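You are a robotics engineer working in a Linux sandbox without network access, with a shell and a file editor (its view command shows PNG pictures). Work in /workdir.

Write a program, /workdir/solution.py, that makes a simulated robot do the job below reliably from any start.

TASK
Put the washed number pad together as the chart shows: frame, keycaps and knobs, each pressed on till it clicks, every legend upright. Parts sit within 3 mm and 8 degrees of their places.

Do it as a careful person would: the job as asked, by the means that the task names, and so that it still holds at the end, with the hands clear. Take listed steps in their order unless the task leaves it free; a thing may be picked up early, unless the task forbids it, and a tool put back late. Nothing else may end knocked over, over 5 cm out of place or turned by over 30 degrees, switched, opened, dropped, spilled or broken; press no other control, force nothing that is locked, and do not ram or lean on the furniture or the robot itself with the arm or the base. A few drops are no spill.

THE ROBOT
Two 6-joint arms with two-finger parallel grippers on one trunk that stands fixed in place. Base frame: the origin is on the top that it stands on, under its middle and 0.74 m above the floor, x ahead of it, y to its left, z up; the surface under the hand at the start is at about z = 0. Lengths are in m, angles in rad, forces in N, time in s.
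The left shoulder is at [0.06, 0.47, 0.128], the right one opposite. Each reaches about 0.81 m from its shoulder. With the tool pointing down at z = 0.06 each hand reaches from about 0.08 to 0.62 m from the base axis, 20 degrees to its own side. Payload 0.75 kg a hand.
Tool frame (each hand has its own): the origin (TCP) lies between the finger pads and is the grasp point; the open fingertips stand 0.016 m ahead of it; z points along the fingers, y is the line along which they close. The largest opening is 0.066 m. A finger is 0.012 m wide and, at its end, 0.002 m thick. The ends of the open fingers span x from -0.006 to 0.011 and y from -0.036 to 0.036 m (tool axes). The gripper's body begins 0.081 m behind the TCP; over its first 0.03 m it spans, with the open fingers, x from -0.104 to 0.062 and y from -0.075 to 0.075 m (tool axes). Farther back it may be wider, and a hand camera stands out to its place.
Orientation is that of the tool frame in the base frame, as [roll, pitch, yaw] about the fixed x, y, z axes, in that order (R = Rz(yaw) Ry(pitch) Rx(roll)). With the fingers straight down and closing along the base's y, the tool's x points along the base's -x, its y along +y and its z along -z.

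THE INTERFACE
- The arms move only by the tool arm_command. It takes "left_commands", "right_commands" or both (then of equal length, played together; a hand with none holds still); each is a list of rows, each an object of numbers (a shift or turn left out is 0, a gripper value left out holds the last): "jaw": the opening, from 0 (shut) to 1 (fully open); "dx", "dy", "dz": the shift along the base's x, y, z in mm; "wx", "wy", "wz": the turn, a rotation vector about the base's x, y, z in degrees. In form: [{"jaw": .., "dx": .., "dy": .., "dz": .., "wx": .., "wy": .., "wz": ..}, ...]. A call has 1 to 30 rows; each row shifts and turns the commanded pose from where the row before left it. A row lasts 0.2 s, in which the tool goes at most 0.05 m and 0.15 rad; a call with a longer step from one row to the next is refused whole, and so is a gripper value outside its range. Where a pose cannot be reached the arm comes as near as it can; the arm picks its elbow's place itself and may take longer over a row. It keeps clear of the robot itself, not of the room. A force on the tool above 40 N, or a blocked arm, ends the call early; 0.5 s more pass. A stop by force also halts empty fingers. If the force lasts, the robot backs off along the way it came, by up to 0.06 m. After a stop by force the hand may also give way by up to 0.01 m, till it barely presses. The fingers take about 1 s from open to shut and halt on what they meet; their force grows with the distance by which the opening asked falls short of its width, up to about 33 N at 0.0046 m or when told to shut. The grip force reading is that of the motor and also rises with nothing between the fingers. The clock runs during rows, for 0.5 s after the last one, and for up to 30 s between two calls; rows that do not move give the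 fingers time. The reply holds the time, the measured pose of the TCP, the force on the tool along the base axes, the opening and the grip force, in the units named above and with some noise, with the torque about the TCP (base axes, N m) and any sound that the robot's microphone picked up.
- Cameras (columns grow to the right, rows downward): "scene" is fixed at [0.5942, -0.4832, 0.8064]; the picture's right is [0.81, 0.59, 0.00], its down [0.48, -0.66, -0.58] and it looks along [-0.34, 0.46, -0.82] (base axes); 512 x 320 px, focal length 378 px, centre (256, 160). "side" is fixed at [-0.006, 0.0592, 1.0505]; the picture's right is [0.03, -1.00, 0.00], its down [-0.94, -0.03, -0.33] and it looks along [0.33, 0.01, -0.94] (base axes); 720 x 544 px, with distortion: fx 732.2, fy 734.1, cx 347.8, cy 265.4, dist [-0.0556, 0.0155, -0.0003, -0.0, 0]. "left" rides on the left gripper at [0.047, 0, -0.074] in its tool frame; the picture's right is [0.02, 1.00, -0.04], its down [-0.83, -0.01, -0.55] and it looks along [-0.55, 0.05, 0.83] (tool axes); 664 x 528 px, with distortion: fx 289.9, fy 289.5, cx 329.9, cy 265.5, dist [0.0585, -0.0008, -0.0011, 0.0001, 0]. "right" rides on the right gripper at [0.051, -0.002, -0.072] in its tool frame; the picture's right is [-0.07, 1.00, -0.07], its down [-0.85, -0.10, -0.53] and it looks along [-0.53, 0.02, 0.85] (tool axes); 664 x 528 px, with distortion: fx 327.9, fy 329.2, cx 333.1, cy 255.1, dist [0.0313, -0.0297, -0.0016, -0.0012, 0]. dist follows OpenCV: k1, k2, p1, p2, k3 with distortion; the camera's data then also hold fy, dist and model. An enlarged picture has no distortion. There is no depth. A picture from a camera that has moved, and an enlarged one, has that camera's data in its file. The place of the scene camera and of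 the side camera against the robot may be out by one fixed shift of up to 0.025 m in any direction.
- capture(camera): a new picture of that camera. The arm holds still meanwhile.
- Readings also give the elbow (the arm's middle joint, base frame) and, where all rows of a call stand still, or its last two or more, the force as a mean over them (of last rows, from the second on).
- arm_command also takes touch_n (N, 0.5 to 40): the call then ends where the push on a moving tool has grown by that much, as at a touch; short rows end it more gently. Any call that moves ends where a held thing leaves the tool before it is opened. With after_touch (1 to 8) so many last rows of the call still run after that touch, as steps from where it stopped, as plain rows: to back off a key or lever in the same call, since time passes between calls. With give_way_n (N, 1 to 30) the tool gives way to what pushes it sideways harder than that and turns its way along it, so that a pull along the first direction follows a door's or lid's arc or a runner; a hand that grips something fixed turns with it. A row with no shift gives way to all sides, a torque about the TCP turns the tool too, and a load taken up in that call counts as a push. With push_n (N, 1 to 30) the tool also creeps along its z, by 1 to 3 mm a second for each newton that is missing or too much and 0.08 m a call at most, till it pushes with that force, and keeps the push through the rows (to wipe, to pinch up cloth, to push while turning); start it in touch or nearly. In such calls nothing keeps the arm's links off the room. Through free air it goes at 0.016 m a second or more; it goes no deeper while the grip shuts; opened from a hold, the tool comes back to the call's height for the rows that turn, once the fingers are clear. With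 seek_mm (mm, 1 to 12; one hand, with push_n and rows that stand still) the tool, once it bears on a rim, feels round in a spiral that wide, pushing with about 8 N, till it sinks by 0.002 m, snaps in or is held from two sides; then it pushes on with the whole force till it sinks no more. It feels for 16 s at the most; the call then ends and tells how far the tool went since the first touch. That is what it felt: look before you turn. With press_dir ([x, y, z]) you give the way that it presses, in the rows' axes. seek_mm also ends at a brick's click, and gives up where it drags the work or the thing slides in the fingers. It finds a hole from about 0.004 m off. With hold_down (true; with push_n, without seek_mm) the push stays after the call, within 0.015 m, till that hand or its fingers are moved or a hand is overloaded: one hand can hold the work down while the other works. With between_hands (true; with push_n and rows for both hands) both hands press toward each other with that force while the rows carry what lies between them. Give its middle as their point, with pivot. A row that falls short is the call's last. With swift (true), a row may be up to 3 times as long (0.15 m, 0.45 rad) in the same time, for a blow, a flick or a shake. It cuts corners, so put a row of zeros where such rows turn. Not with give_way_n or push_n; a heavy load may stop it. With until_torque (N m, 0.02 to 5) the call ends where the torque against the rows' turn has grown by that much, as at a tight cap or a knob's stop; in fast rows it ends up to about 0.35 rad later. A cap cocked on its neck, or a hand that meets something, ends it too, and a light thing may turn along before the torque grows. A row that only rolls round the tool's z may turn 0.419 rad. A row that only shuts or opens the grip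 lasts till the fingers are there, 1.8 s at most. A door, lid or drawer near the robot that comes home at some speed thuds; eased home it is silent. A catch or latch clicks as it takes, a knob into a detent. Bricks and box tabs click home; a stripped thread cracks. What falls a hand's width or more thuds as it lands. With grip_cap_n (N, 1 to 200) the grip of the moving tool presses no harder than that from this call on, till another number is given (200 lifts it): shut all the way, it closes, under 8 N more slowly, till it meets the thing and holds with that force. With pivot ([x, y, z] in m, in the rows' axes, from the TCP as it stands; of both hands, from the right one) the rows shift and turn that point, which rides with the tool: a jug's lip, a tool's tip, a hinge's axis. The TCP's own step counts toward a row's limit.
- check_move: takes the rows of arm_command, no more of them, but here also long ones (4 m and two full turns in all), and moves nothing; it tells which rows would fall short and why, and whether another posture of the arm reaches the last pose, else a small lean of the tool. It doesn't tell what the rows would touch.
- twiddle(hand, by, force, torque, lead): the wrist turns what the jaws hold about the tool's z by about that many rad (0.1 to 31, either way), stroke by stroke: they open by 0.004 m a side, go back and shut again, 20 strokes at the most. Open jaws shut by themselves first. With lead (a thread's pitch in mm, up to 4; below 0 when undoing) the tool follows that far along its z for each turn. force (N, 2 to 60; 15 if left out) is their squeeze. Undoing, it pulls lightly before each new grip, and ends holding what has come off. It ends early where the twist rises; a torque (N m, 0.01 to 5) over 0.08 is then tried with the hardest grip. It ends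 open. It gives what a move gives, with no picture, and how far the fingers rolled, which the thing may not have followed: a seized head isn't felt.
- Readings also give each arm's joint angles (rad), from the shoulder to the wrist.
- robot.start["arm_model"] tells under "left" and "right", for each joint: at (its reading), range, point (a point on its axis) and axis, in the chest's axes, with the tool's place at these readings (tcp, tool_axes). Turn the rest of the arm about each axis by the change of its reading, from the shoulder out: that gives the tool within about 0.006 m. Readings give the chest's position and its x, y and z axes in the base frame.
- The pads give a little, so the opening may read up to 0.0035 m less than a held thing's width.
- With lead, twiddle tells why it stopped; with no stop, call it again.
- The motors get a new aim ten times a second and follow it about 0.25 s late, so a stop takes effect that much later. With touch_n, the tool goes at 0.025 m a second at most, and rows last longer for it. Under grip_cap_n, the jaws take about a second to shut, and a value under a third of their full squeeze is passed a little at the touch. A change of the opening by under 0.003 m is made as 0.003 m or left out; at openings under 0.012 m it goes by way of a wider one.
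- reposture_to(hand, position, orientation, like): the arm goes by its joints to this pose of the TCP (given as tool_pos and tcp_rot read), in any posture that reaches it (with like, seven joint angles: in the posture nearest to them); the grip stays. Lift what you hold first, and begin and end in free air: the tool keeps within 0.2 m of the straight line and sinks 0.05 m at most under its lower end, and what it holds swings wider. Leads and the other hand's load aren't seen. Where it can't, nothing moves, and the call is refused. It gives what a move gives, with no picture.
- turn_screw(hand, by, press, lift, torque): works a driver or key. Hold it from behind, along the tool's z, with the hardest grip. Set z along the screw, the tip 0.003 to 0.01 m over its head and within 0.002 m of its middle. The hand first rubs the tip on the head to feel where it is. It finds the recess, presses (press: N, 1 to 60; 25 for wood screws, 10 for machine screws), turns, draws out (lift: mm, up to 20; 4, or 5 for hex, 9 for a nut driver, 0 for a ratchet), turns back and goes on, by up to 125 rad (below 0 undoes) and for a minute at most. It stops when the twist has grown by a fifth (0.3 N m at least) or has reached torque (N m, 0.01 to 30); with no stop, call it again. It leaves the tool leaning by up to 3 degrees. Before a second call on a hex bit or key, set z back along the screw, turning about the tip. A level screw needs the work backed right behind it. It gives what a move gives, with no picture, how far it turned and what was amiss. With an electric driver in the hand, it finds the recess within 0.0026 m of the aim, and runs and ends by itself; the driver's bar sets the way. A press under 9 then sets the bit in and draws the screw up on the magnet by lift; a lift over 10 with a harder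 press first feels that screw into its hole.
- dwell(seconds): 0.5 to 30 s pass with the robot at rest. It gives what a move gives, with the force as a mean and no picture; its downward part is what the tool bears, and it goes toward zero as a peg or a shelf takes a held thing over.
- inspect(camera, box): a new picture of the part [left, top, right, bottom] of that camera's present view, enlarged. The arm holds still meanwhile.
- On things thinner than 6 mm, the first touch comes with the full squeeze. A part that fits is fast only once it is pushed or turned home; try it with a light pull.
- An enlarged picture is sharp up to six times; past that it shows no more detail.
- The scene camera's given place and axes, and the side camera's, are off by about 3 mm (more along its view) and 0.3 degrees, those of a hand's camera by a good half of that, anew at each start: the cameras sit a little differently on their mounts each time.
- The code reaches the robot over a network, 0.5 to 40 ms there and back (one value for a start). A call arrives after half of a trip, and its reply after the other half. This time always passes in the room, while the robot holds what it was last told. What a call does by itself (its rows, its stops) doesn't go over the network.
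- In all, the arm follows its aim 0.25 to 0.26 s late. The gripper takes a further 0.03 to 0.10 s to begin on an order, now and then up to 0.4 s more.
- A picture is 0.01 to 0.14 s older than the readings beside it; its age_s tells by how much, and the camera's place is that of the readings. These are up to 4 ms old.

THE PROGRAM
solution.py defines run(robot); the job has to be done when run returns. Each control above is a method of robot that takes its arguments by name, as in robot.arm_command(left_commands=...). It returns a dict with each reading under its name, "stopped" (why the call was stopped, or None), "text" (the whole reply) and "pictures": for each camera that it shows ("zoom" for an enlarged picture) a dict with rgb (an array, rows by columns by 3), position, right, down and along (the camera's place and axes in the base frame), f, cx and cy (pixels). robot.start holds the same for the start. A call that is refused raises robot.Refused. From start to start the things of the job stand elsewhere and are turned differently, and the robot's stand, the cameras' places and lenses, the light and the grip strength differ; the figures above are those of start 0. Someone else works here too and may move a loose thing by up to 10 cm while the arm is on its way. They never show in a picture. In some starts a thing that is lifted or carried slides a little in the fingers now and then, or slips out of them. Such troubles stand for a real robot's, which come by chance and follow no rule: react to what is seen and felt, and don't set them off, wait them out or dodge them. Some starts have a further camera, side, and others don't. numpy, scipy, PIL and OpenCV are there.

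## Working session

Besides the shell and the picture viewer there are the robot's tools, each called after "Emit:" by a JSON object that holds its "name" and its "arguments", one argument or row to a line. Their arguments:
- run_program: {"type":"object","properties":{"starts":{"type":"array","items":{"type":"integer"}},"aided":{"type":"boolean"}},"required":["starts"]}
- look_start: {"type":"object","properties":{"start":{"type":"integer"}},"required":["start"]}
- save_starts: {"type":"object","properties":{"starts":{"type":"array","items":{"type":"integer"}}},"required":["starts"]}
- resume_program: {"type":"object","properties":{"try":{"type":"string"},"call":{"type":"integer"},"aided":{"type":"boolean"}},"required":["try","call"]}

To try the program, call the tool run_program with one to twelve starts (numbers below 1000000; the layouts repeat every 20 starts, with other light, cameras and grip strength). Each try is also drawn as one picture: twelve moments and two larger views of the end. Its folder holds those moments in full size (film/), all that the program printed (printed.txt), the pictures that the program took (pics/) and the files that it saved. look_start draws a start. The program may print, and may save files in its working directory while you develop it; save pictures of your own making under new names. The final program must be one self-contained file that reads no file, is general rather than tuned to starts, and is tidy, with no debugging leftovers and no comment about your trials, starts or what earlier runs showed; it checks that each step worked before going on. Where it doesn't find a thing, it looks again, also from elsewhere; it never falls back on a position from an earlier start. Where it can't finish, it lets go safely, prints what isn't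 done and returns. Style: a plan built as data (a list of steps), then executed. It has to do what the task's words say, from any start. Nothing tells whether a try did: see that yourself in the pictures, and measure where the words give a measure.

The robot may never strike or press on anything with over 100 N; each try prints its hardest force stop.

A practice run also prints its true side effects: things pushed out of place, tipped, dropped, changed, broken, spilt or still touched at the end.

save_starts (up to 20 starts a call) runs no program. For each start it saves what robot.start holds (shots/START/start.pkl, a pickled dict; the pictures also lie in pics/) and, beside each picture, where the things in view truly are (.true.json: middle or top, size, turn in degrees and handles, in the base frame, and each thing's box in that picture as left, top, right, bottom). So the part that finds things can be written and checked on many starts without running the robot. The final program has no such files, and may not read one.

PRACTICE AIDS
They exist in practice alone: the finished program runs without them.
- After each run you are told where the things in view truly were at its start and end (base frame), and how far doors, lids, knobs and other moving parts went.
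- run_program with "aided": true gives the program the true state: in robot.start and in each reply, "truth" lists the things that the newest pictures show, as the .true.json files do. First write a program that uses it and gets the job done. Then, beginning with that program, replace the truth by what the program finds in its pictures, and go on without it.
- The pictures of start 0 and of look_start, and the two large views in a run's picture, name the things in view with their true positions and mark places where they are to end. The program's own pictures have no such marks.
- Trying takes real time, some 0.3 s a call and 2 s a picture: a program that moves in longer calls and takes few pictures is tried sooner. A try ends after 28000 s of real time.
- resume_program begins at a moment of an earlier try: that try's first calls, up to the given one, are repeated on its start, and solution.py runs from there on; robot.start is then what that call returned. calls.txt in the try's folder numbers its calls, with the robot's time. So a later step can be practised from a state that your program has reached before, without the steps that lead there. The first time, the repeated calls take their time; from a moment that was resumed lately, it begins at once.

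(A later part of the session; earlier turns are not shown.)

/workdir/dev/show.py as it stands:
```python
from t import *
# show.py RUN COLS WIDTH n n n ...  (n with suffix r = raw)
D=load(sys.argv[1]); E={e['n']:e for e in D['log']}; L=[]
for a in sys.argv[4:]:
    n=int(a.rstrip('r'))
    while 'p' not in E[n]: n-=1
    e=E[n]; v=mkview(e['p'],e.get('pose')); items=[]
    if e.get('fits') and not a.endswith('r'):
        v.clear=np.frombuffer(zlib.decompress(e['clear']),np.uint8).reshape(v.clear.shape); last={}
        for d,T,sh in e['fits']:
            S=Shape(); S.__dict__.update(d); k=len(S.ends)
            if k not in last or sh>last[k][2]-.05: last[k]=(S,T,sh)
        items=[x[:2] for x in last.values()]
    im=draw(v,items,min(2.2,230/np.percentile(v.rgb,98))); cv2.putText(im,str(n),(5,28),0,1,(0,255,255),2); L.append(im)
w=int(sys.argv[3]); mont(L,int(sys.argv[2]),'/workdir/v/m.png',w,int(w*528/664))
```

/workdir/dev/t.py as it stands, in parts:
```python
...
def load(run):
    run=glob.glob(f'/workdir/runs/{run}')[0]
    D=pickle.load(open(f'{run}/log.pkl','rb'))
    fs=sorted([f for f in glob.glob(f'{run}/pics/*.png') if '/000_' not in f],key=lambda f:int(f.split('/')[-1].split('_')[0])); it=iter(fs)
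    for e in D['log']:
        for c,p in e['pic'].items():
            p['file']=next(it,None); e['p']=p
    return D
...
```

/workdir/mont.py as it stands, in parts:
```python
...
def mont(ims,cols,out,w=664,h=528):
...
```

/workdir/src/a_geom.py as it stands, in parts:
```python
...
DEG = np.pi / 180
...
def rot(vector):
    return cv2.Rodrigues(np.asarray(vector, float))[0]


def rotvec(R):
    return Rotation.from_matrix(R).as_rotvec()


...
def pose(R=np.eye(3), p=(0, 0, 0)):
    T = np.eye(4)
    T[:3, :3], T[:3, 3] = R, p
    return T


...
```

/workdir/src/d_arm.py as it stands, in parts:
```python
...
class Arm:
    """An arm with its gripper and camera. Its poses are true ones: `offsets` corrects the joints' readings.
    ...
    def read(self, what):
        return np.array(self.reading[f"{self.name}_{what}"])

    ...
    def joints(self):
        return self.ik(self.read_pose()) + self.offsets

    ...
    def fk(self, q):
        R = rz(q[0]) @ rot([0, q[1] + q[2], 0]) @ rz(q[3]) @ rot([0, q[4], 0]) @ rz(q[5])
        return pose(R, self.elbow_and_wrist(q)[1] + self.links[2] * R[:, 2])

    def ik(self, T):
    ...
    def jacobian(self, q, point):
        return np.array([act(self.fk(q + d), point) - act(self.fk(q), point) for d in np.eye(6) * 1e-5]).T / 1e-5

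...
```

View /workdir/start0/pics/000_side.png

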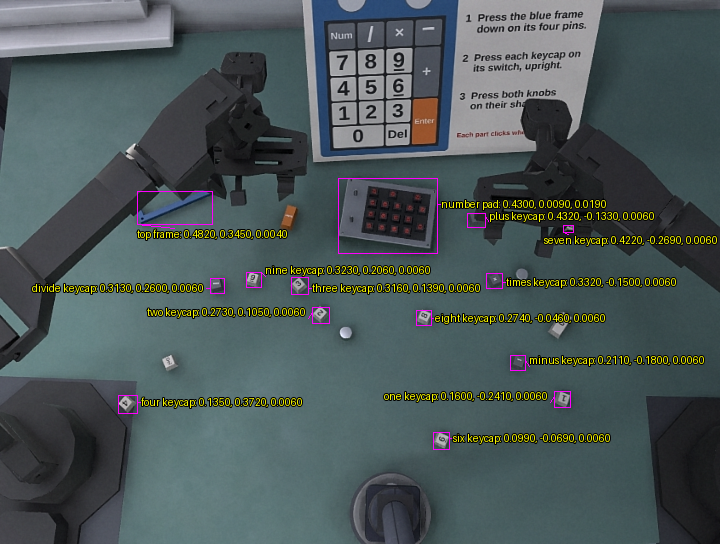

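View /workdir/start0/pics/000_scene.png

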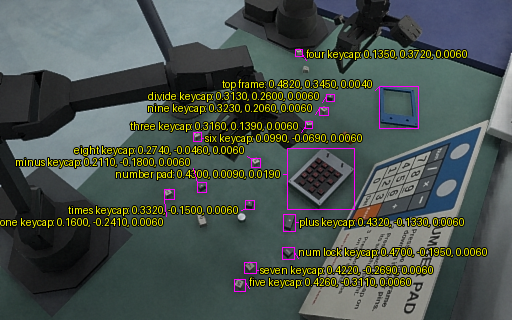

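```bash
cd /workdir && cat mont.py; cat dev/x2.py dev/x3.py; ls shots/0 shots/0/pics; cat shots/0/pics/*scene.true.json | head -c 2500; for i in $(seq 0 19); do echo -n "$i:$(ls shots/$i/pics | grep -c side.png) "; done
```

```text
import cv2,sys,numpy as np
def mont(ims,cols,out,w=664,h=528):
    L=[]
    for i in ims:
        im=cv2.imread(i) if isinstance(i,str) else i
        if im.ndim==2: im=cv2.cvtColor(im,cv2.COLOR_GRAY2BGR)
        s=min(w/im.shape[1],h/im.shape[0]); im=cv2.resize(im,None,fx=s,fy=s,interpolation=cv2.INTER_AREA if s<1 else cv2.INTER_CUBIC)
        c=np.zeros((h,w,3),np.uint8); c[:im.shape[0],:im.shape[1]]=im[:h,:w]
        if isinstance(i,str): cv2.putText(c,i.split('/')[-1][:-4],(3,14),0,0.5,(0,255,255),1)
        L.append(c)
    while len(L)%cols: L.append(np.zeros((h,w,3),np.uint8))
    cv2.imwrite(out,np.vstack([np.hstack(L[i:i+cols]) for i in range(0,len(L),cols)]))
if __name__=='__main__':
    w=int(sys.argv[2]); mont(sys.argv[3:],int(sys.argv[1]),'v/m.png',w,int(w*528/664))
EASE=True
def run(robot):
    global EASE
    arms=[Arm(robot,h) for h in ('left','right')]; rng=np.random.default_rng(0)
    for a in arms:
        a.park=hold([0.3,a.shoulder[1],0.22],0); swing(a,a.park)
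    arm=arms[int(robot.start['left_tool_pos'][1]>.1)]; sg=-np.sign(arm.shoulder[1]); res={}
    for r in (.25,.42,.55):
        for k in range(12):
            EASE=k%2; az=sg*rng.uniform(0,.3); T=hold((arm.shoulder+rz(az)@[r,0,0])*[1,1,0]+.06*UP,az+rng.uniform(-1,1))
            swing(arm,shift(*rng.normal(0,.002,2),.03)@T); arm.line(T); n=robot.n; b=arm.off(T); o=arm.settle(T,.3*MM,1*MM); n=robot.n-n; d=[]
            for z in (2,4,6,8): arm.nudge(act(lifted(T,-z*MM),TIP)-act(arm.tool(),TIP)); d.append(arm.off(lifted(T,-z*MM))[0]/MM)
            res.setdefault((r,EASE),[]).append([b[0]/MM,b[1]/MM,o[0]/MM,o[2]/DEG,n,*d])
        note(arm.slack/DEG*10)
    for k,v in res.items(): print(k,np.mean(v,0).round(2),np.max(v,0).round(1))
    swing(arm,arm.park)
    for az in ((60,100) if sg>0 else (80,)):
      for r in (.11,.125,.14,.16,.18,.21):
        out=[]
        for yaw in range(-150,151,30):
            s=''
            for lean in (0,15,30,45,60):
                T=hold((arm.shoulder+rz(sg*az*DEG)@[r,0,0])*[1,1,0]+.004*UP,(sg*az+yaw)*DEG,lean*DEG*(1 if abs(yaw)<=90 else -1)); Q=[arm.ik(lifted(T,.06)),arm.ik(T)]
                if not all(arm.reaches(q) for q in Q): s+='_'; continue
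                mid=Q[0].copy(); mid[1:5]=arm.joints()[1:5]
                path=[*np.linspace(arm.joints(),mid,4)[1:],*np.linspace(mid,Q[0],3)[1:],Q[1]]; rows=[]; at=arm.aim
                for q in path:
                    A=arm.fk(q); rows.append(dict(zip(("dx","dy","dz","wx","wy","wz"),np.r_[(A-at)[:3,3]/MM,rotvec(A[:3,:3]@at[:3,:3].T)/DEG].tolist()))); at=A
                t=robot.check_move(**{arm.name+'_commands':rows})['text']; s+='o' if 'short' not in t else 'b' if 'body' in t else 'x'
            out.append(s)
        print(az,'%.3f'%r,' '.join(out))
def run(robot):
    arms=[Arm(robot,h) for h in ('left','right')]; rng=np.random.default_rng(0); out=[]
    for a in arms:
        T=hold([0.3,a.shoulder[1],0.22],0); swing(a,T)
        a.reading=robot.reposture_to(hand=a.name,position=T[:3,3].tolist(),orientation=Rotation.from_matrix(T[:3,:3]).as_euler('xyz').tolist(),like=a.read('joint angles').tolist())
        a.aim=T.copy(); note(a.lag()/DEG*10); a.send([a.aim]*2); note(a.lag()/DEG*10); a.low=-a.slack/2
        for yaw in (2.5,-2.5,0):
            swing(a,hold([0.3,a.shoulder[1],0.22],yaw)); a.follow([a.joints()+d*DEG for d in (1,2,2.5,2.8,3)]); note(yaw,a.lag()/DEG*10)
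    def both(paths,tag):
        k={}
        for a,p in zip(arms,paths): k[a.name+'_commands'],a.aim=a.rows(p)
        r=robot.arm_command(**k)
        for a in arms: a.reading=r; out.append((tag,a.name,a.ik(a.aim),a.joints(),a.read('joint angles'),a.read('wrist_force')))
    for r in (.35,.52):
        for a in arms: swing(a,hold([.06+r,a.shoulder[1],0.07],0)); a.T0=a.aim.copy()
        for turn in (0,1):
          for mode in range(4):
            for a in arms: a.send([a.T0])
            for k in range(24):
                d=rng.normal(0,1,3)*[3,3,12]*MM; w=rng.normal(0,.6,3)*DEG*turn; P=[]
                for a in arms:
                    G=pose(rot(w)@a.T0[:3,:3],a.T0[:3,3]+d); qa=a.ik(G); lag=np.clip(qa-a.joints()-a.low-a.slack/2,-a.slack/2,a.slack/2)
                    E=a.fk(qa-.6*lag); E1=pose(G[:3,:3],a.elbow_and_wrist(qa-.6*lag)[1]+a.links[2]*G[:3,2]); q0=a.ik(a.aim)
                    P.append([[G],[a.fk(q0+(qa-q0)*u) for u in (.5,.8,.95,1)],[E1,E1,G],[E,E,G,E,G]][mode])
                both(P,(r,turn,mode))
    pickle.dump(out,open('out.pkl','wb'))
shots/0:
pics
start.pkl

shots/0/pics:
000_left.json
000_left.png
000_left.true.json
000_right.json
000_right.png
000_right.true.json
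000_scene.json
000_scene.png
000_scene.true.json
000_side.json
000_side.png
000_side.true.json
{"time_s": 0.0, "things": [{"name": "number pad", "centre": [0.43, 0.009, 0.019], "size": [0.097, 0.138, 0.038], "yaw": -7.0, "tilt": 0, "foot_top_z": [0.0, 0.038], "box": [287, 148, 354, 209]}, {"name": "top frame", "centre": [0.482, 0.345, 0.004], "size": [0.097, 0.138, 0.008], "yaw": -153.0, "tilt": 0, "foot_top_z": [0.0, 0.008], "box": [379, 86, 418, 128]}, {"name": "num lock keycap", "centre": [0.47, -0.195, 0.006], "size": [0.018, 0.018, 0.012], "yaw": -10.0, "tilt": 0, "foot_top_z": [0.0, 0.012], "box": [282, 247, 294, 259]}, {"name": "divide keycap", "centre": [0.313, 0.26, 0.006], "size": [0.018, 0.018, 0.012], "yaw": 16.0, "tilt": 0, "foot_top_z": [0.0, 0.012], "box": [326, 94, 334, 101]}, {"name": "times keycap", "centre": [0.332, -0.15, 0.006], "size": [0.018, 0.018, 0.012], "yaw": -154.0, "tilt": 0, "foot_top_z": [0.0, 0.012], "box": [245, 200, 254, 209]}, {"name": "minus keycap", "centre": [0.211, -0.18, 0.006], "size": [0.018, 0.018, 0.012], "yaw": 72.0, "tilt": 0, "foot_top_z": [0.0, 0.012], "box": [197, 182, 206, 192]}, {"name": "seven keycap", "centre": [0.422, -0.269, 0.006], "size": [0.018, 0.018, 0.012], "yaw": -101.0, "tilt": 0, "foot_top_z": [0.0, 0.012], "box": [244, 262, 256, 273]}, {"name": "eight keycap", "centre": [0.274, -0.046, 0.006], "size": [0.018, 0.018, 0.012], "yaw": 155.0, "tilt": 0, "foot_top_z": [0.0, 0.012], "box": [251, 158, 260, 167]}, {"name": "nine keycap", "centre": [0.323, 0.206, 0.006], "size": [0.018, 0.018, 0.012], "yaw": 76.0, "tilt": 0, "foot_top_z": [0.0, 0.012], "box": [319, 107, 328, 115]}, {"name": "plus keycap", "centre": [0.432, -0.133, 0.006], "size": [0.018, 0.037, 0.012], "yaw": -164.0, "tilt": 0, "foot_top_z": [0.0, 0.012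], "box": [283, 214, 295, 231]}, {"name": "four keycap", "centre": [0.135, 0.372, 0.006], "size": [0.018, 0.018, 0.012], "yaw": -36.0, "tilt": 0, "foot_top_z": [0.0, 0.012], "box": [295, 49, 302, 56]}, {"name": "five keycap", "centre": [0.426, -0.311, 0.006], "size": [0.018, 0.018, 0.012], "yaw": 9.0, "tilt": 0, "foot_top_z": [0.0, 0.012], "box": [234, 279, 245, 291]}, {"name": "six keycap", "centre": [0.099, -0.069, 0.006], "size": [0.018, 0.018, 0.012], "yaw": 157.0, "tilt": 0, "foot_top_z": [0.0, 0.012], "box": [193, 132, 201, 141]}, {"name": "one keycap", "centre": [0.16, -0.241, 0.006], "size": [0.018, 0.018, 0.012], "yaw": -111.0, "tilt": 0, "foot_top_z": [0.0, 0.012], "box": [164, 189, 174, 199]}, {"name": "two keycap", "centre": [0.273, 0.105, 0.006], "size": [0.018, 0.010:1 1:1 2:1 3:1 4:1 5:1 6:1 7:1 8:1 9:1 10:1 11:1 12:1 13:1 14:1 15:1 16:1 17:1 18:1 19:1 
```

```bash
cd /workdir && python3 -c "
from mont import *
L=[]
for i in range(20):
    im=cv2.imread(f'shots/{i}/pics/000_side.png'); im=np.clip(im*(220/np.percentile(im,98)),0,255).astype(np.uint8); cv2.putText(im,str(i),(5,40),0,1.5,(0,255,255),3); L.append(im)
mont(L[:12],4,'v/m.png',500,378); mont(L[12:],4,'v/m2.png',500,378)"
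```

```text
(no output)
```

View /workdir/v/m.png

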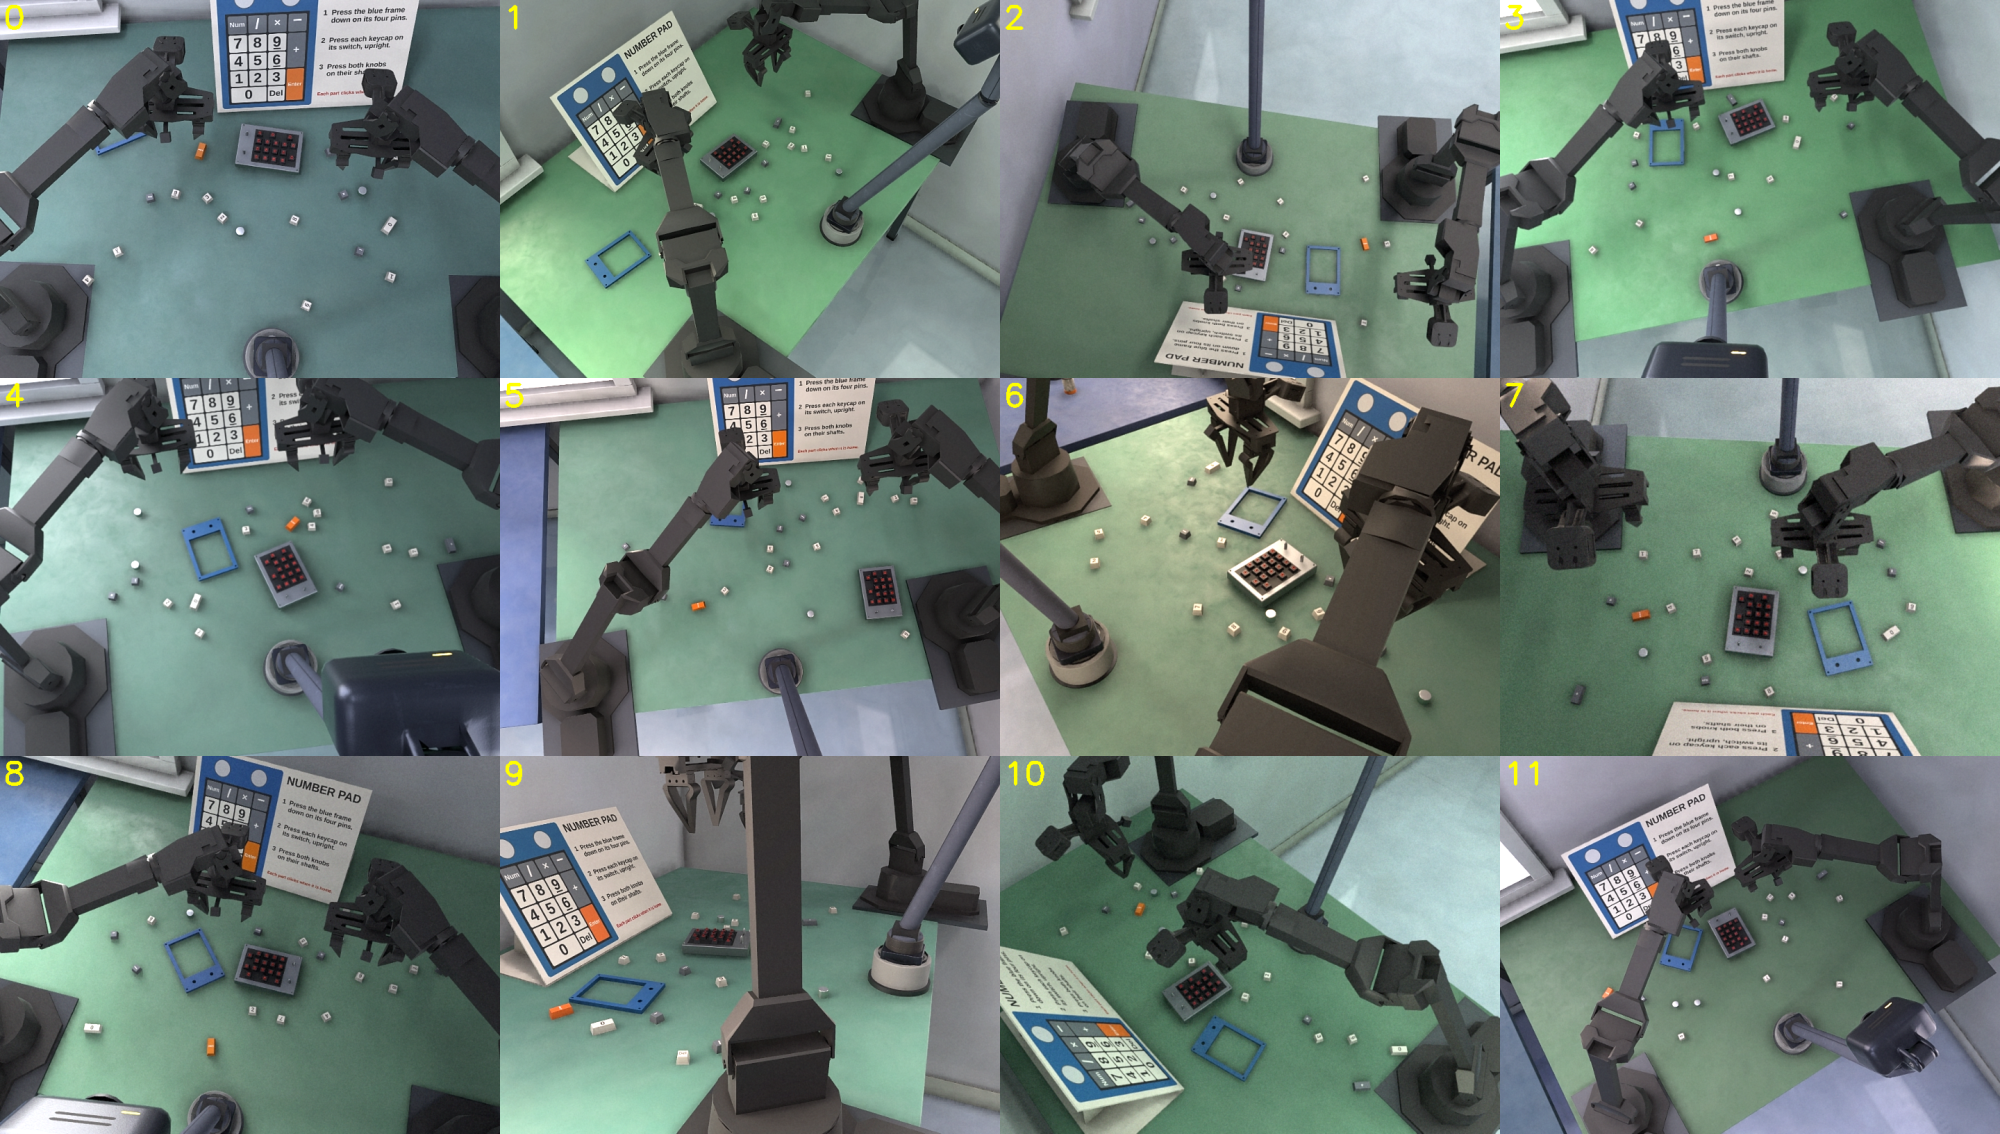

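View /workdir/v/m2.png

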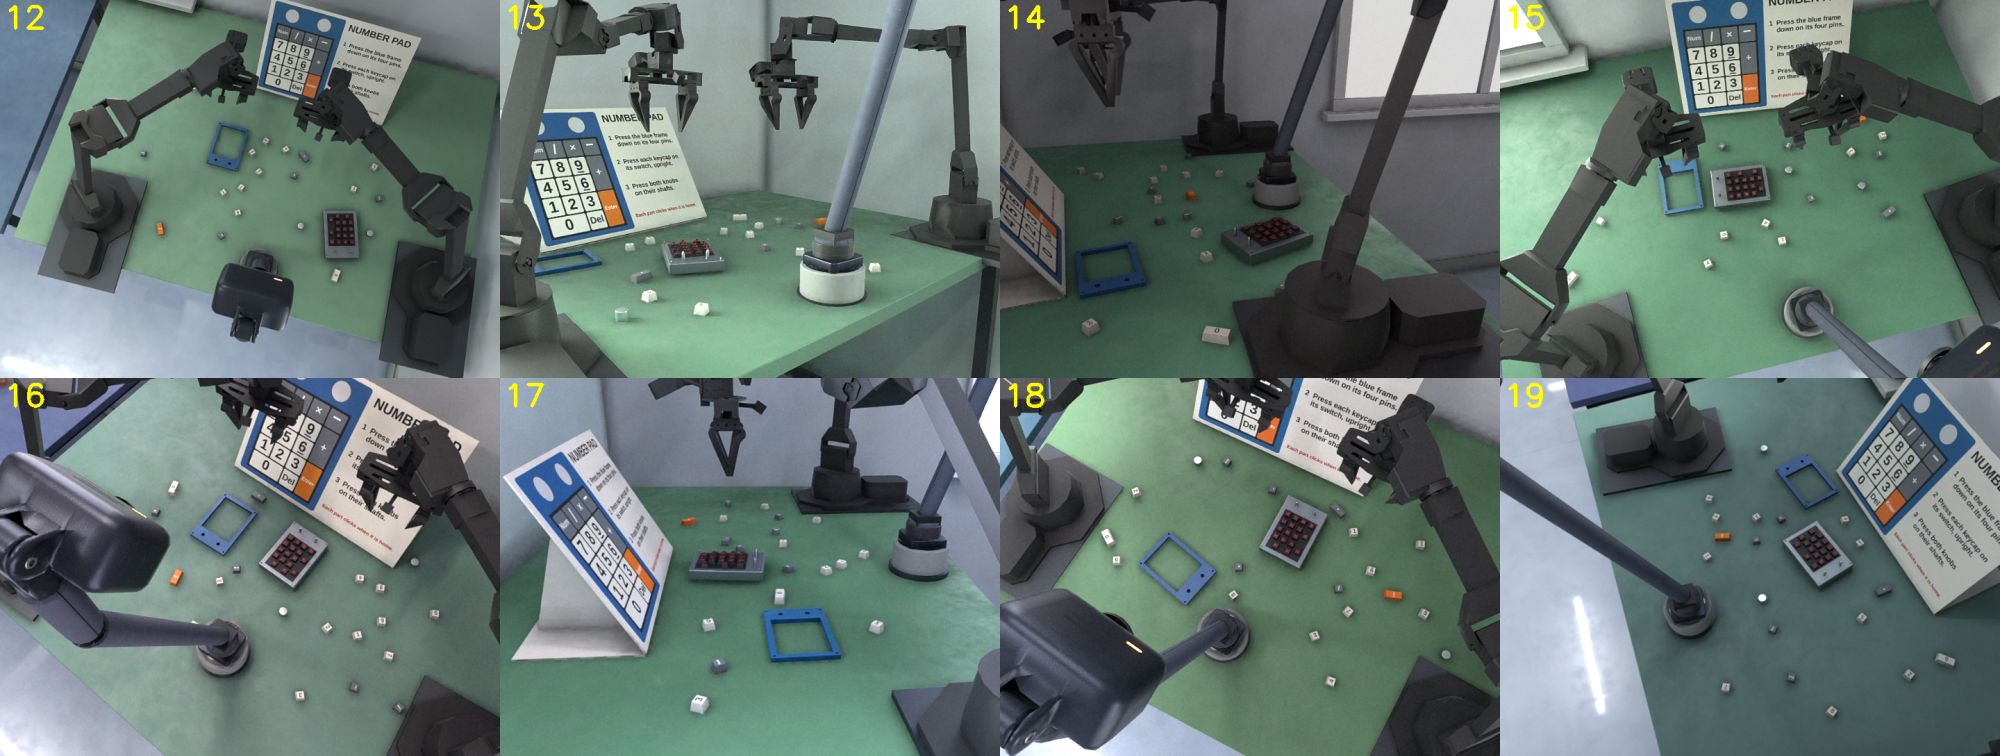

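```bash
cd /workdir/dev && cat b8.py b10.py b11.py | head -70; cat ../runs/007_start4/notes.txt | head -70
```

```text
from t import *
D=load(sys.argv[1]); h=sys.argv[2]; rs=[tuple(map(int,a.split('-'))) for a in sys.argv[3:]]
class R: start=dict(D['start'],pictures=pickle.load(open('/workdir/shots/4/start.pkl','rb'))['pictures'])
a=Arm(R,h); pa=pq=None
for e in D['log']:
    if e['name']!='arm_command' or h+'_commands' not in e['args']: continue
    for r in e['args'][h+'_commands']: a.aim=pose(rot(np.radians([r['wx'],r['wy'],r['wz']]))@a.aim[:3,:3],a.aim[:3,3]+np.array([r['dx'],r['dy'],r['dz']])/1000)
    a.reading=e['read']; q=a.joints()/DEG; A=a.ik(a.aim)/DEG; f=lambda v:' '.join('%5.2f'%x for x in v)
    if any(x<=e['n']<=y for x,y in rs): print(e['n'],'daim',f(A-pa),'| dq',f(q-pq),'| lag',f(A-q),'| F',' '.join('%5.1f'%x for x in rz(-q[0]*DEG)@a.read('wrist_force')))
    pa,pq=A,q
from t import *
for run,h in (('008_start5','left'),('008_start4','right')):
    D=load(run)
    class R: start=dict(D['start'],pictures=pickle.load(open('/workdir/shots/4/start.pkl','rb'))['pictures'])
    a=Arm(R,h); seqs=[]; sg=np.array([-1,1,1,-1,1,-1]) if h=='left' else 1
    for e in D['log']:
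        if e['name']!='arm_command' or h+'_commands' not in e['args']: continue
        rows=e['args'][h+'_commands']
        for r in rows: a.aim=pose(rot(np.radians([r['wx'],r['wy'],r['wz']]))@a.aim[:3,:3],a.aim[:3,3]+np.array([r['dx'],r['dy'],r['dz']])/1000)
        a.reading=e['read']; q=a.read('joint angles')[[0,1,3,4,5,6]]*sg/DEG; A=a.ik(a.aim)/DEG
        if len(rows)>2: seqs.append([])
        seqs[-1].append((q,A,len(rows),norm((a.aim[:3,3]-a.shoulder)[:2])))
    for r in (.25,.42,.55):
        S=[s for s in seqs if len(s)>4 and abs(s[0][3]-r)<.04]
        for j in (0,1,2,4):
            X=[];y=[];E=[]
            for i,s in enumerate(S):
                for (q0,A0,_,_),(q,A,n,_) in zip(s,s[1:]):
                    d=(q-q0)[j]
                    if abs(d)>.08: X.append(np.r_[np.sign(d),(A-A0)[j],d,np.eye(len(S))[i]]); y.append((A-q)[j]); E.append(n)
            X=np.array(X);y=np.array(y);E=np.array(E); x=np.linalg.lstsq(X,y,rcond=None)[0]; e=X@x-y
            print(run,r,j,len(y),int((X[:,0]<0).sum()),'half %.2f daim %.2f dq %.2f'%tuple(x[:3]),'res %.3f %.3f'%(e[E==1].std(),e[E==2].std()))
from t import *
res={}
for f in sorted(glob.glob('/workdir/runs/009_*/out.pkl')):
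    O=pickle.load(open(f,'rb'))
    for tag in sorted({o[0] for o in O}):
        for h in ('left','right'):
            S=[o for o in O if o[0]==tag and o[1]==h]; sg=np.array([-1,1,1,-1,1,-1]) if h=='left' else 1
            A=np.array([o[2] for o in S])/DEG; q=np.array([o[4][[0,1,3,4,5,6]]*sg for o in S])/DEG; d=np.diff(q,axis=0); row=[]
            for j in (0,1,2,4):
                ok=abs(d[:,j])>.08; X=np.c_[np.ones(ok.sum()),np.sign(d[ok,j]),d[ok,j]]; y=(A-q)[1:][ok,j]; x=np.linalg.lstsq(X,y,rcond=None)[0]
                row+=[x[1],x[2],np.sqrt(((X@x-y)**2).sum()/(len(y)-3))]
            res.setdefault(tag,[]).append(row)
for k,v in res.items(): print(k,np.mean(v,0).round(2))
for r in (.35,.52): print(np.mean([res[(r,0,m)] for m in range(3)],0)[:,::3].round(2).T)
[3] True [1.5 -0.5 -1.2] [-0.9 -0.9 0.5 0.7 -0.8 -0.7] [-0.5 1.0 1.3 1.1 -0.2 -0.3]
[6] True [2.4 1.9 -3.2] [0.8 -1.0 0.8 -1.0 -1.3 0.6] [1.2 0.9 1.6 -0.4 -0.7 1.0]
[8] pad 0.96 [8.5 3.0 -0.6 0.0 -0.7 0.1]
[10] pad 0.95 [6.7 2.9 0.4 0.3 -1.2 -0.1]
[12] pad 0.98 [7.8 2.2 0.7 0.6 -1.2 -0.1]
[14] pad 0.97 [7.4 3.1 1.5 0.3 -1.1 -0.4]
[16] pad 0.94 [7.8 1.9 2.6 -0.2 -1.3 -0.3]
[18] pad 0.94 [8.4 3.8 0.5 0.6 -1.3 -0.1]
[18] cal right [-0.0 -0.1 0.1 -0.9 0.9 1.1] [1.6 1.9 2.2] -1.02 s 0.9248 -0.50 1.05
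[18] ===== Num 5 5.00 [0.0 0.0]
[21] part 0.51 [4.0 -12.1 3.9 -1.1 0.3 -1.6]
[22] ===== 7 5 5.00 [0.0 0.0]
[25] part 0.88 [-4.2 0.7 -2.3 0.1 -0.3 -0.9]
[27]     settle [0.2 0.4 0.2] -> [0.2 0.4 0.2] 0
[28] at grasp 0.80 [0.1 0.6 -0.5 0.3 1.7 -0.1] [0.3 0.5 -0.8 0.3 1.8 0.1]
[29] gap 14.10 [28.3]
[30] closed 0.90 [0.6 -0.1 0.3 -0.5 2.3 -0.6] gap 14.10
[32] lifted 0.91 [0.6 -0.1 0.2 -1.1 2.3 -0.8] gap 14.40
[35] hover 0.80 [0.0 -0.5 -1.2 -1.4 -0.2 0.1] gap 13.70
[36] pad 0.95 [-0.8 -0.8 0.2 0.0 -0.2 -0.0]
[45]     settle [1.0 2.8 0.3] -> [0.7 0.5 0.2] 8
[47]   d 0 [-0.5 0.5 1.5 0.1 0.1 -0.1] F [0.0 0.0 0.0] gap 13.70
[48]   d 2 [-0.3 1.2 -0.4 0.3 0.4 0.1] F [1.2 -0.8 1.5] gap 13.70
[49]   d 4 [-0.2 0.2 -1.8 0.2 0.3 -0.0] F [2.7 -2.0 2.3] gap 13.70
[50]   d 6 [0.1 -0.0 -2.7 0.2 0.2 -0.0] F [5.2 -3.6 3.5] gap 13.70
[52]   d 9 [0.2 -0.2 -4.0 0.2 0.2 -0.0] F [8.8 -7.0 7.8] gap 13.70
[53]   d 12 [0.3 -0.2 -4.1 0.0 0.1 -0.0] F [11.0 -8.3 15.2] gap 13.70
[54]   d 16 [0.4 -0.2 -4.1 -0.1 -0.1 -0.0] F [9.8 -8.0 18.4] gap 13.70
[55]   d 20 [0.3 -0.3 -4.2 -0.2 -0.3 -0.1] F [6.8 -6.0 22.8] gap 13.70
[56]   d 25 [0.5 -0.3 -4.8 -0.3 -0.5 -0.2] F [4.3 -4.5 28.7] gap 13.70
[57] pressed 0.60 [0.2 -1.4 0.3 0.3 -2.6 0.5] gap 13.70
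[59] gap 17.90
[62] after 0.89 [-0.5 -0.0 -0.7 -0.4 -0.5 0.1]
[63] ===== 8 4 7.00 [0.0 0.0]
[66] part 0.94 [1.3 2.3 -1.8 -0.4 0.5 -0.6]
[71]     settle [1.2 1.5 0.3] -> [0.2 0.3 0.3] 3
[72] at grasp 0.88 [-0.4 0.5 -0.2 -0.4 -0.8 0.0] [-0.6 0.7 -0.5 -0.2 -0.6 -0.1]
[73] gap 13.30 [28.0]
[74] closed 0.91 [-0.5 -0.1 -0.2 -0.1 2.3 -0.2] gap 13.30
[76] lifted 0.83 [-0.5 0.0 0.2 2.6 0.2 1.2] gap 13.30
[79] hover 0.87 [-0.1 0.2 -0.2 -0.9 2.0 -0.5] gap 13.30
[80] pad 0.64 [0.1 -0.5 -0.1 0.0 -0.0 -0.3]
[89]     settle [1.0 0.3 0.2] -> [1.0 0.4 0.3] 8
[91]   d 0 [0.3 -1.0 0.7 -0.2 0.1 0.1] F [0.0 0.0 0.0] gap 13.30
[92]   d 2 [0.3 -1.0 -0.0 -0.2 -0.1 0.1] F [-0.8 0.0 0.8] gap 13.30
[93]   d 4 [0.4 -1.0 -0.6 -0.4 -0.2 0.1] F [-1.7 0.9 1.5] gap 13.30
[94]   d 6 [0.4 -1.1 -1.3 -0.4 -0.2 0.1] F [-2.8 1.9 1.9] gap 13.30
[96]   d 9 [0.2 -1.0 -3.3 -0.5 -0.3 0.1] F [-2.5 1.0 3.4] gap 13.30
[97]   d 12 [0.2 -1.0 -3.4 -0.6 -0.5 0.1] F [-5.3 3.1 7.2] gap 13.30
[98]   d 16 [0.3 -1.1 -3.3 -0.9 -0.9 0.1] F [-7.3 3.7 10.8] gap 13.30
[99]   d 20 [0.3 -1.1 -3.3 -1.0 -1.0 0.1] F [-9.8 5.8 14.8] gap 12.90
[100]   d 25 [0.4 -1.2 -3.3 -1.3 -1.3 0.2] F [-12.8 7.9 19.1] gap 12.90
[101]   d 30 [0.7 -1.3 -3.5 -1.5 -1.8 0.2] F [-15.9 11.0 24.5] gap 13.30
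[102]   d 40 [2.4 -1.9 -5.0 -1.9 -2.4 0.2] F [-20.2 14.1 34.7] gap 13.70
[103] pressed 0.83 [-4.1 0.7 6.2 1.8 3.5 -0.9] gap 13.70
[105] gap 17.90
[108] after 0.63 [-6.0 -2.4 5.3 0.3 0.6 0.9]
[109] ===== 4 6 3.00 [0.0 0.0]
[112] part 0.94 [0.1 1.4 -1.5 -0.3 0.4 -0.5]
[118]     settle [1.1 0.3 0.2] -> [0.3 0.4 0.2] 4
[119] at grasp 0.86 [-0.4 0.4 0.1 -0.2 1.2 -0.2] [-0.3 0.8 0.5 -0.2 1.1 -0.4]
[120] gap 14.80 [27.6]
[121] closed 0.81 [0.1 0.2 1.3 0.3 -1.3 -0.2] gap 14.80
[123] lifted 0.81 [0.1 0.0 1.0 1.5 0.2 0.3] gap 14.80
[126] hover 0.92 [-0.0 -0.1 -0.2 -0.4 1.6 -0.1] gap 14.80
[127] pad 0.83 [-0.6 -1.2 -0.0 0.1 -0.1 0.3]
[136]     settle [1.3 0.2 0.3] -> [1.1 0.7 0.3] 8
[138]   d 0 [-0.9 1.3 0.3 0.3 0.0 0.3] F [0.0 0.0 0.0] gap 14.80
[139]   d 2 [-1.6 1.5 -0.3 0.3 0.1 0.3] F [3.8 -2.2 2.4] gap 14.80
[140]   d 4 [-1.5 1.7 -0.9 0.3 0.0 0.3] F [4.4 -2.2 3.9] gap 14.80
```

```bash
cd /workdir/dev && cat > b12.py <<'E'
from t import *
D=load(sys.argv[1]); h=sys.argv[2]; rs=[tuple(map(int,a.split('-'))) for a in sys.argv[3:]]
class R: start=dict(D['start'],pictures=pickle.load(open('/workdir/shots/4/start.pkl','rb'))['pictures'])
a=Arm(R,h); pq=None
for e in D['log']:
    if e['name']!='arm_command' or h+'_commands' not in e['args']: continue
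    for r in e['args'][h+'_commands']: a.aim=pose(rot(np.radians([r['wx'],r['wy'],r['wz']]))@a.aim[:3,:3],a.aim[:3,3]+np.array([r['dx'],r['dy'],r['dz']])/1000)
    a.reading=e['read']; q=a.joints(); A=a.ik(a.aim); f=lambda v:' '.join('%6.2f'%x for x in v)
    if any(x<=e['n']<=y for x,y in rs):
        J=np.r_[a.jacobian(q,np.zeros(3)),np.array([rotvec(a.fk(q+d)[:3,:3]@a.fk(q)[:3,:3].T) for d in np.eye(6)*1e-5]).T/1e-5]
        print(e['n'],'dq',f((q-pq)/DEG),'| lag',f((A-q)/DEG),'| tau',f(-J.T@np.r_[a.read('wrist_force'),a.read('moment')]))
    pq=q
E
python3 b12.py 007_start4 right 36-56 88-102; python3 - <<'E'
import pickle
D=pickle.load(open('/workdir/runs/007_start4/log.pkl','rb')); print(D['log'][55]['read']['text']); print(D['start']['arm_model']['left']['range'])
E
```

```text
37 dq  -0.63   2.25   0.89   1.67  -2.74  -1.33 | lag   0.33   0.50   0.78  -1.27  -1.84   0.88 | tau   0.20   2.18   1.97   0.04   0.24  -0.01
38 dq  -0.18   0.28   0.47   0.16  -0.45   0.17 | lag   0.50   0.40   0.60  -1.41  -1.65   1.19 | tau  -2.69   0.95   0.27  -1.42   0.04   0.00
39 dq   0.12   0.07  -0.33  -0.14   0.30   0.26 | lag   0.71  -1.72   0.32  -1.51  -1.40   1.08 | tau   0.07  -3.33  -2.39   0.08  -0.09   0.01
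40 dq   0.21  -0.09   0.17  -0.05  -0.18  -0.18 | lag   0.60  -1.85   0.80  -1.49  -1.77   0.94 | tau   0.45   0.01   3.49  -0.06   2.35  -0.05
41 dq  -0.10  -0.18   0.22  -0.17  -0.23   0.25 | lag   0.32  -1.78   0.60  -1.31  -1.54   1.01 | tau   0.51  -0.38   3.41   0.01   2.67  -0.02
42 dq  -0.12  -0.00   0.01   0.18  -0.02  -0.26 | lag   0.45   0.50   0.08  -1.30  -1.08   0.92 | tau   0.23   0.88   0.04   0.15  -0.31   0.01
43 dq   0.05   0.03  -0.05   0.02   0.18   0.05 | lag   0.67   0.62  -0.11  -1.31  -0.96   1.15 | tau  -0.40   0.30  -1.24   0.00  -1.14   0.08
44 dq   0.01  -0.01   0.00  -0.00   0.01   0.01 | lag   0.70   0.62  -0.24  -1.27  -0.93   1.07 | tau  -0.28  -0.21  -2.77   0.11  -1.83   0.06
45 dq   0.07   0.00  -0.17  -0.03   0.29   0.10 | lag   0.70   0.71  -0.30  -1.24  -1.07   0.94 | tau   0.12  -0.52  -3.52   0.31  -2.26   0.08
47 dq   0.00   0.00   0.00   0.00   0.00   0.00 | lag   0.70   0.71  -0.30  -1.24  -1.07   0.94 | tau  -0.25  -0.52  -3.55   0.13  -2.28   0.07
48 dq   0.06   0.33  -0.14   0.05   0.14  -0.08 | lag   0.64   0.54  -0.01  -1.28  -1.52   1.00 | tau   0.33  -0.63  -3.13   0.30  -2.28   0.03
49 dq  -0.08   0.14   0.05  -0.06  -0.31   0.04 | lag   0.71   0.55   0.10  -1.22  -1.52   0.94 | tau   0.01   0.15  -2.39   0.16  -2.07   0.01
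50 dq  -0.01   0.09   0.02   0.04  -0.15  -0.04 | lag   0.73   0.62   0.22  -1.25  -1.67   0.96 | tau   0.54   0.97  -0.94   0.27  -1.37   0.01
52 dq   0.02   0.12   0.07  -0.04  -0.22   0.02 | lag   0.71   0.75   0.37  -1.20  -1.91   0.91 | tau   0.47   3.15   1.44   0.07  -0.64  -0.04
53 dq   0.01  -0.09   0.17  -0.02  -0.25   0.01 | lag   0.70   1.09   0.40  -1.16  -2.12   0.87 | tau   0.70   7.83   5.28   0.07   0.10  -0.00
54 dq  -0.02  -0.15   0.26   0.06  -0.36  -0.06 | lag   0.72   1.58   0.41  -1.20  -2.36   0.89 | tau   0.91   8.70   5.22   0.21  -0.35   0.00
55 dq  -0.02  -0.13   0.24   0.02  -0.32   0.02 | lag   0.73   2.05   0.42  -1.20  -2.64   0.83 | tau   0.65   9.58   4.64   0.09  -1.17  -0.00
56 dq   0.02  -0.13   0.36   0.01  -0.51   0.04 | lag   0.72   2.63   0.37  -1.19  -2.87   0.74 | tau   0.96  12.31   5.29   0.19  -1.93  -0.04
88 dq  -0.24   0.08  -0.03   0.17  -0.03  -0.44 | lag   0.62  -1.62   0.74  -1.74  -2.09   1.70 | tau  -0.22  -1.14   2.01  -0.03   1.59   0.03
89 dq   0.18  -0.16   0.24  -0.49  -0.49   0.43 | lag   0.79  -1.76   0.87  -1.52  -2.04   1.75 | tau   1.02  -0.57   3.28   0.31   2.22  -0.01
91 dq   0.00  -0.01  -0.01  -0.00   0.02   0.00 | lag   0.79  -1.75   0.87  -1.52  -2.06   1.75 | tau   0.69  -0.18   3.56   0.22   2.23   0.00
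92 dq  -0.03   0.00   0.15   0.08  -0.25  -0.06 | lag   0.82  -1.59   0.89  -1.60  -2.14   1.82 | tau   0.32   0.67   4.06   0.09   2.22   0.00
93 dq   0.03  -0.05   0.21  -0.04  -0.32   0.05 | lag   0.79  -1.38   0.84  -1.57  -2.14   1.78 | tau   0.53   0.05   3.34   0.12   1.98  -0.01
94 dq   0.01   0.05   0.07  -0.06  -0.15   0.04 | lag   0.78  -1.26   0.92  -1.51  -2.31   1.75 | tau   0.54   0.71   3.31   0.18   1.69   0.03
96 dq  -0.00  -0.01   0.43   0.00  -0.63   0.00 | lag   0.78  -1.00   0.72  -1.52  -2.16   1.76 | tau   0.59   1.23   3.93   0.18   1.88  -0.03
97 dq   0.01  -0.08   0.16  -0.04  -0.24   0.04 | lag   0.77  -0.67   0.79  -1.49  -2.40   1.73 | tau   0.66   2.91   3.60   0.19   0.90  -0.03
98 dq  -0.02  -0.28   0.47   0.04  -0.65  -0.02 | lag   0.78  -0.04   0.62  -1.54  -2.40   1.77 | tau   0.62   4.41   4.33   0.22   0.79   0.03
99 dq   0.02  -0.15   0.26  -0.06  -0.35   0.06 | lag   0.77   0.46   0.64  -1.49  -2.69   1.73 | tau   0.71   5.32   3.78   0.22  -0.04  -0.02
100 dq   0.03  -0.18   0.31  -0.07  -0.45  -0.04 | lag   0.74   1.09   0.68  -1.43  -3.03   1.79 | tau   0.24   6.92   3.94   0.08  -0.60   0.01
101 dq  -0.02  -0.30   0.55   0.06  -0.84  -0.02 | lag   0.76   1.85   0.45  -1.50  -2.98   1.83 | tau  -0.24   9.22   3.92   0.04  -1.55   0.07
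102 dq   0.06  -0.01   0.39  -0.02  -1.08   0.04 | lag   0.70   2.82   0.66  -1.50  -3.46   1.83 | tau   0.51  13.40   5.13   0.25  -2.38   0.03
t: 74.6
left_tool_pos: [0.3028, 0.47, 0.241]
left_tcp_rot: [-3.126, 0.007, -3.138]
left_wrist_force: [11.3, 0.4, 5.3]
left_mean force: [11.3, -0.19, 5.21]
left_moment: [0.04, -0.11, 0.01]
left_finger_gap: 0.0661
left_gripper_force: 0.0
left_joint angles: [-0.012, -0.387, 0.0, 1.916, 0.016, 1.606, -0.01]
left_elbow: [0.002, 0.4691, 0.4281]
right_tool_pos: [0.2083, -0.0267, 0.0444]
right_tcp_rot: [3.103, 0.07, -1.306]
right_wrist_force: [0.0, -6.6, 29.4]
right_mean force: [-0.15, -5.88, 28.99]
right_moment: [-0.9, 0.19, 0.02]
right_finger_gap: 0.0137
right_gripper_force: 28.2
right_joint angles: [1.216, 0.466, 0.0, 1.538, 0.08, 1.105, -0.656]
right_elbow: [0.125, -0.294, 0.369]
right joints allow a turn about the tool's z of: [3.665, -2.269]
chest position: [0.0001, -0.0, 0.1278]
chest axes: [[1.0, 0.0, 0.0002], [0.0, 1.0, 0.0], [-0.0002, 0.0, 1.0]]
[[-3.05433, 3.05433], [-1.81514, 1.22173], [0.0, 0.0], [0.03491, 3.10669], [-3.05433, 3.05433], [-1.8326, 2.19911], [-3.05433, 3.05433]]
```

```bash
cd /workdir/dev && python3 show.py 007_start4 3 640 10 25 35 36 46r 62
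```

```text
(no output)
```

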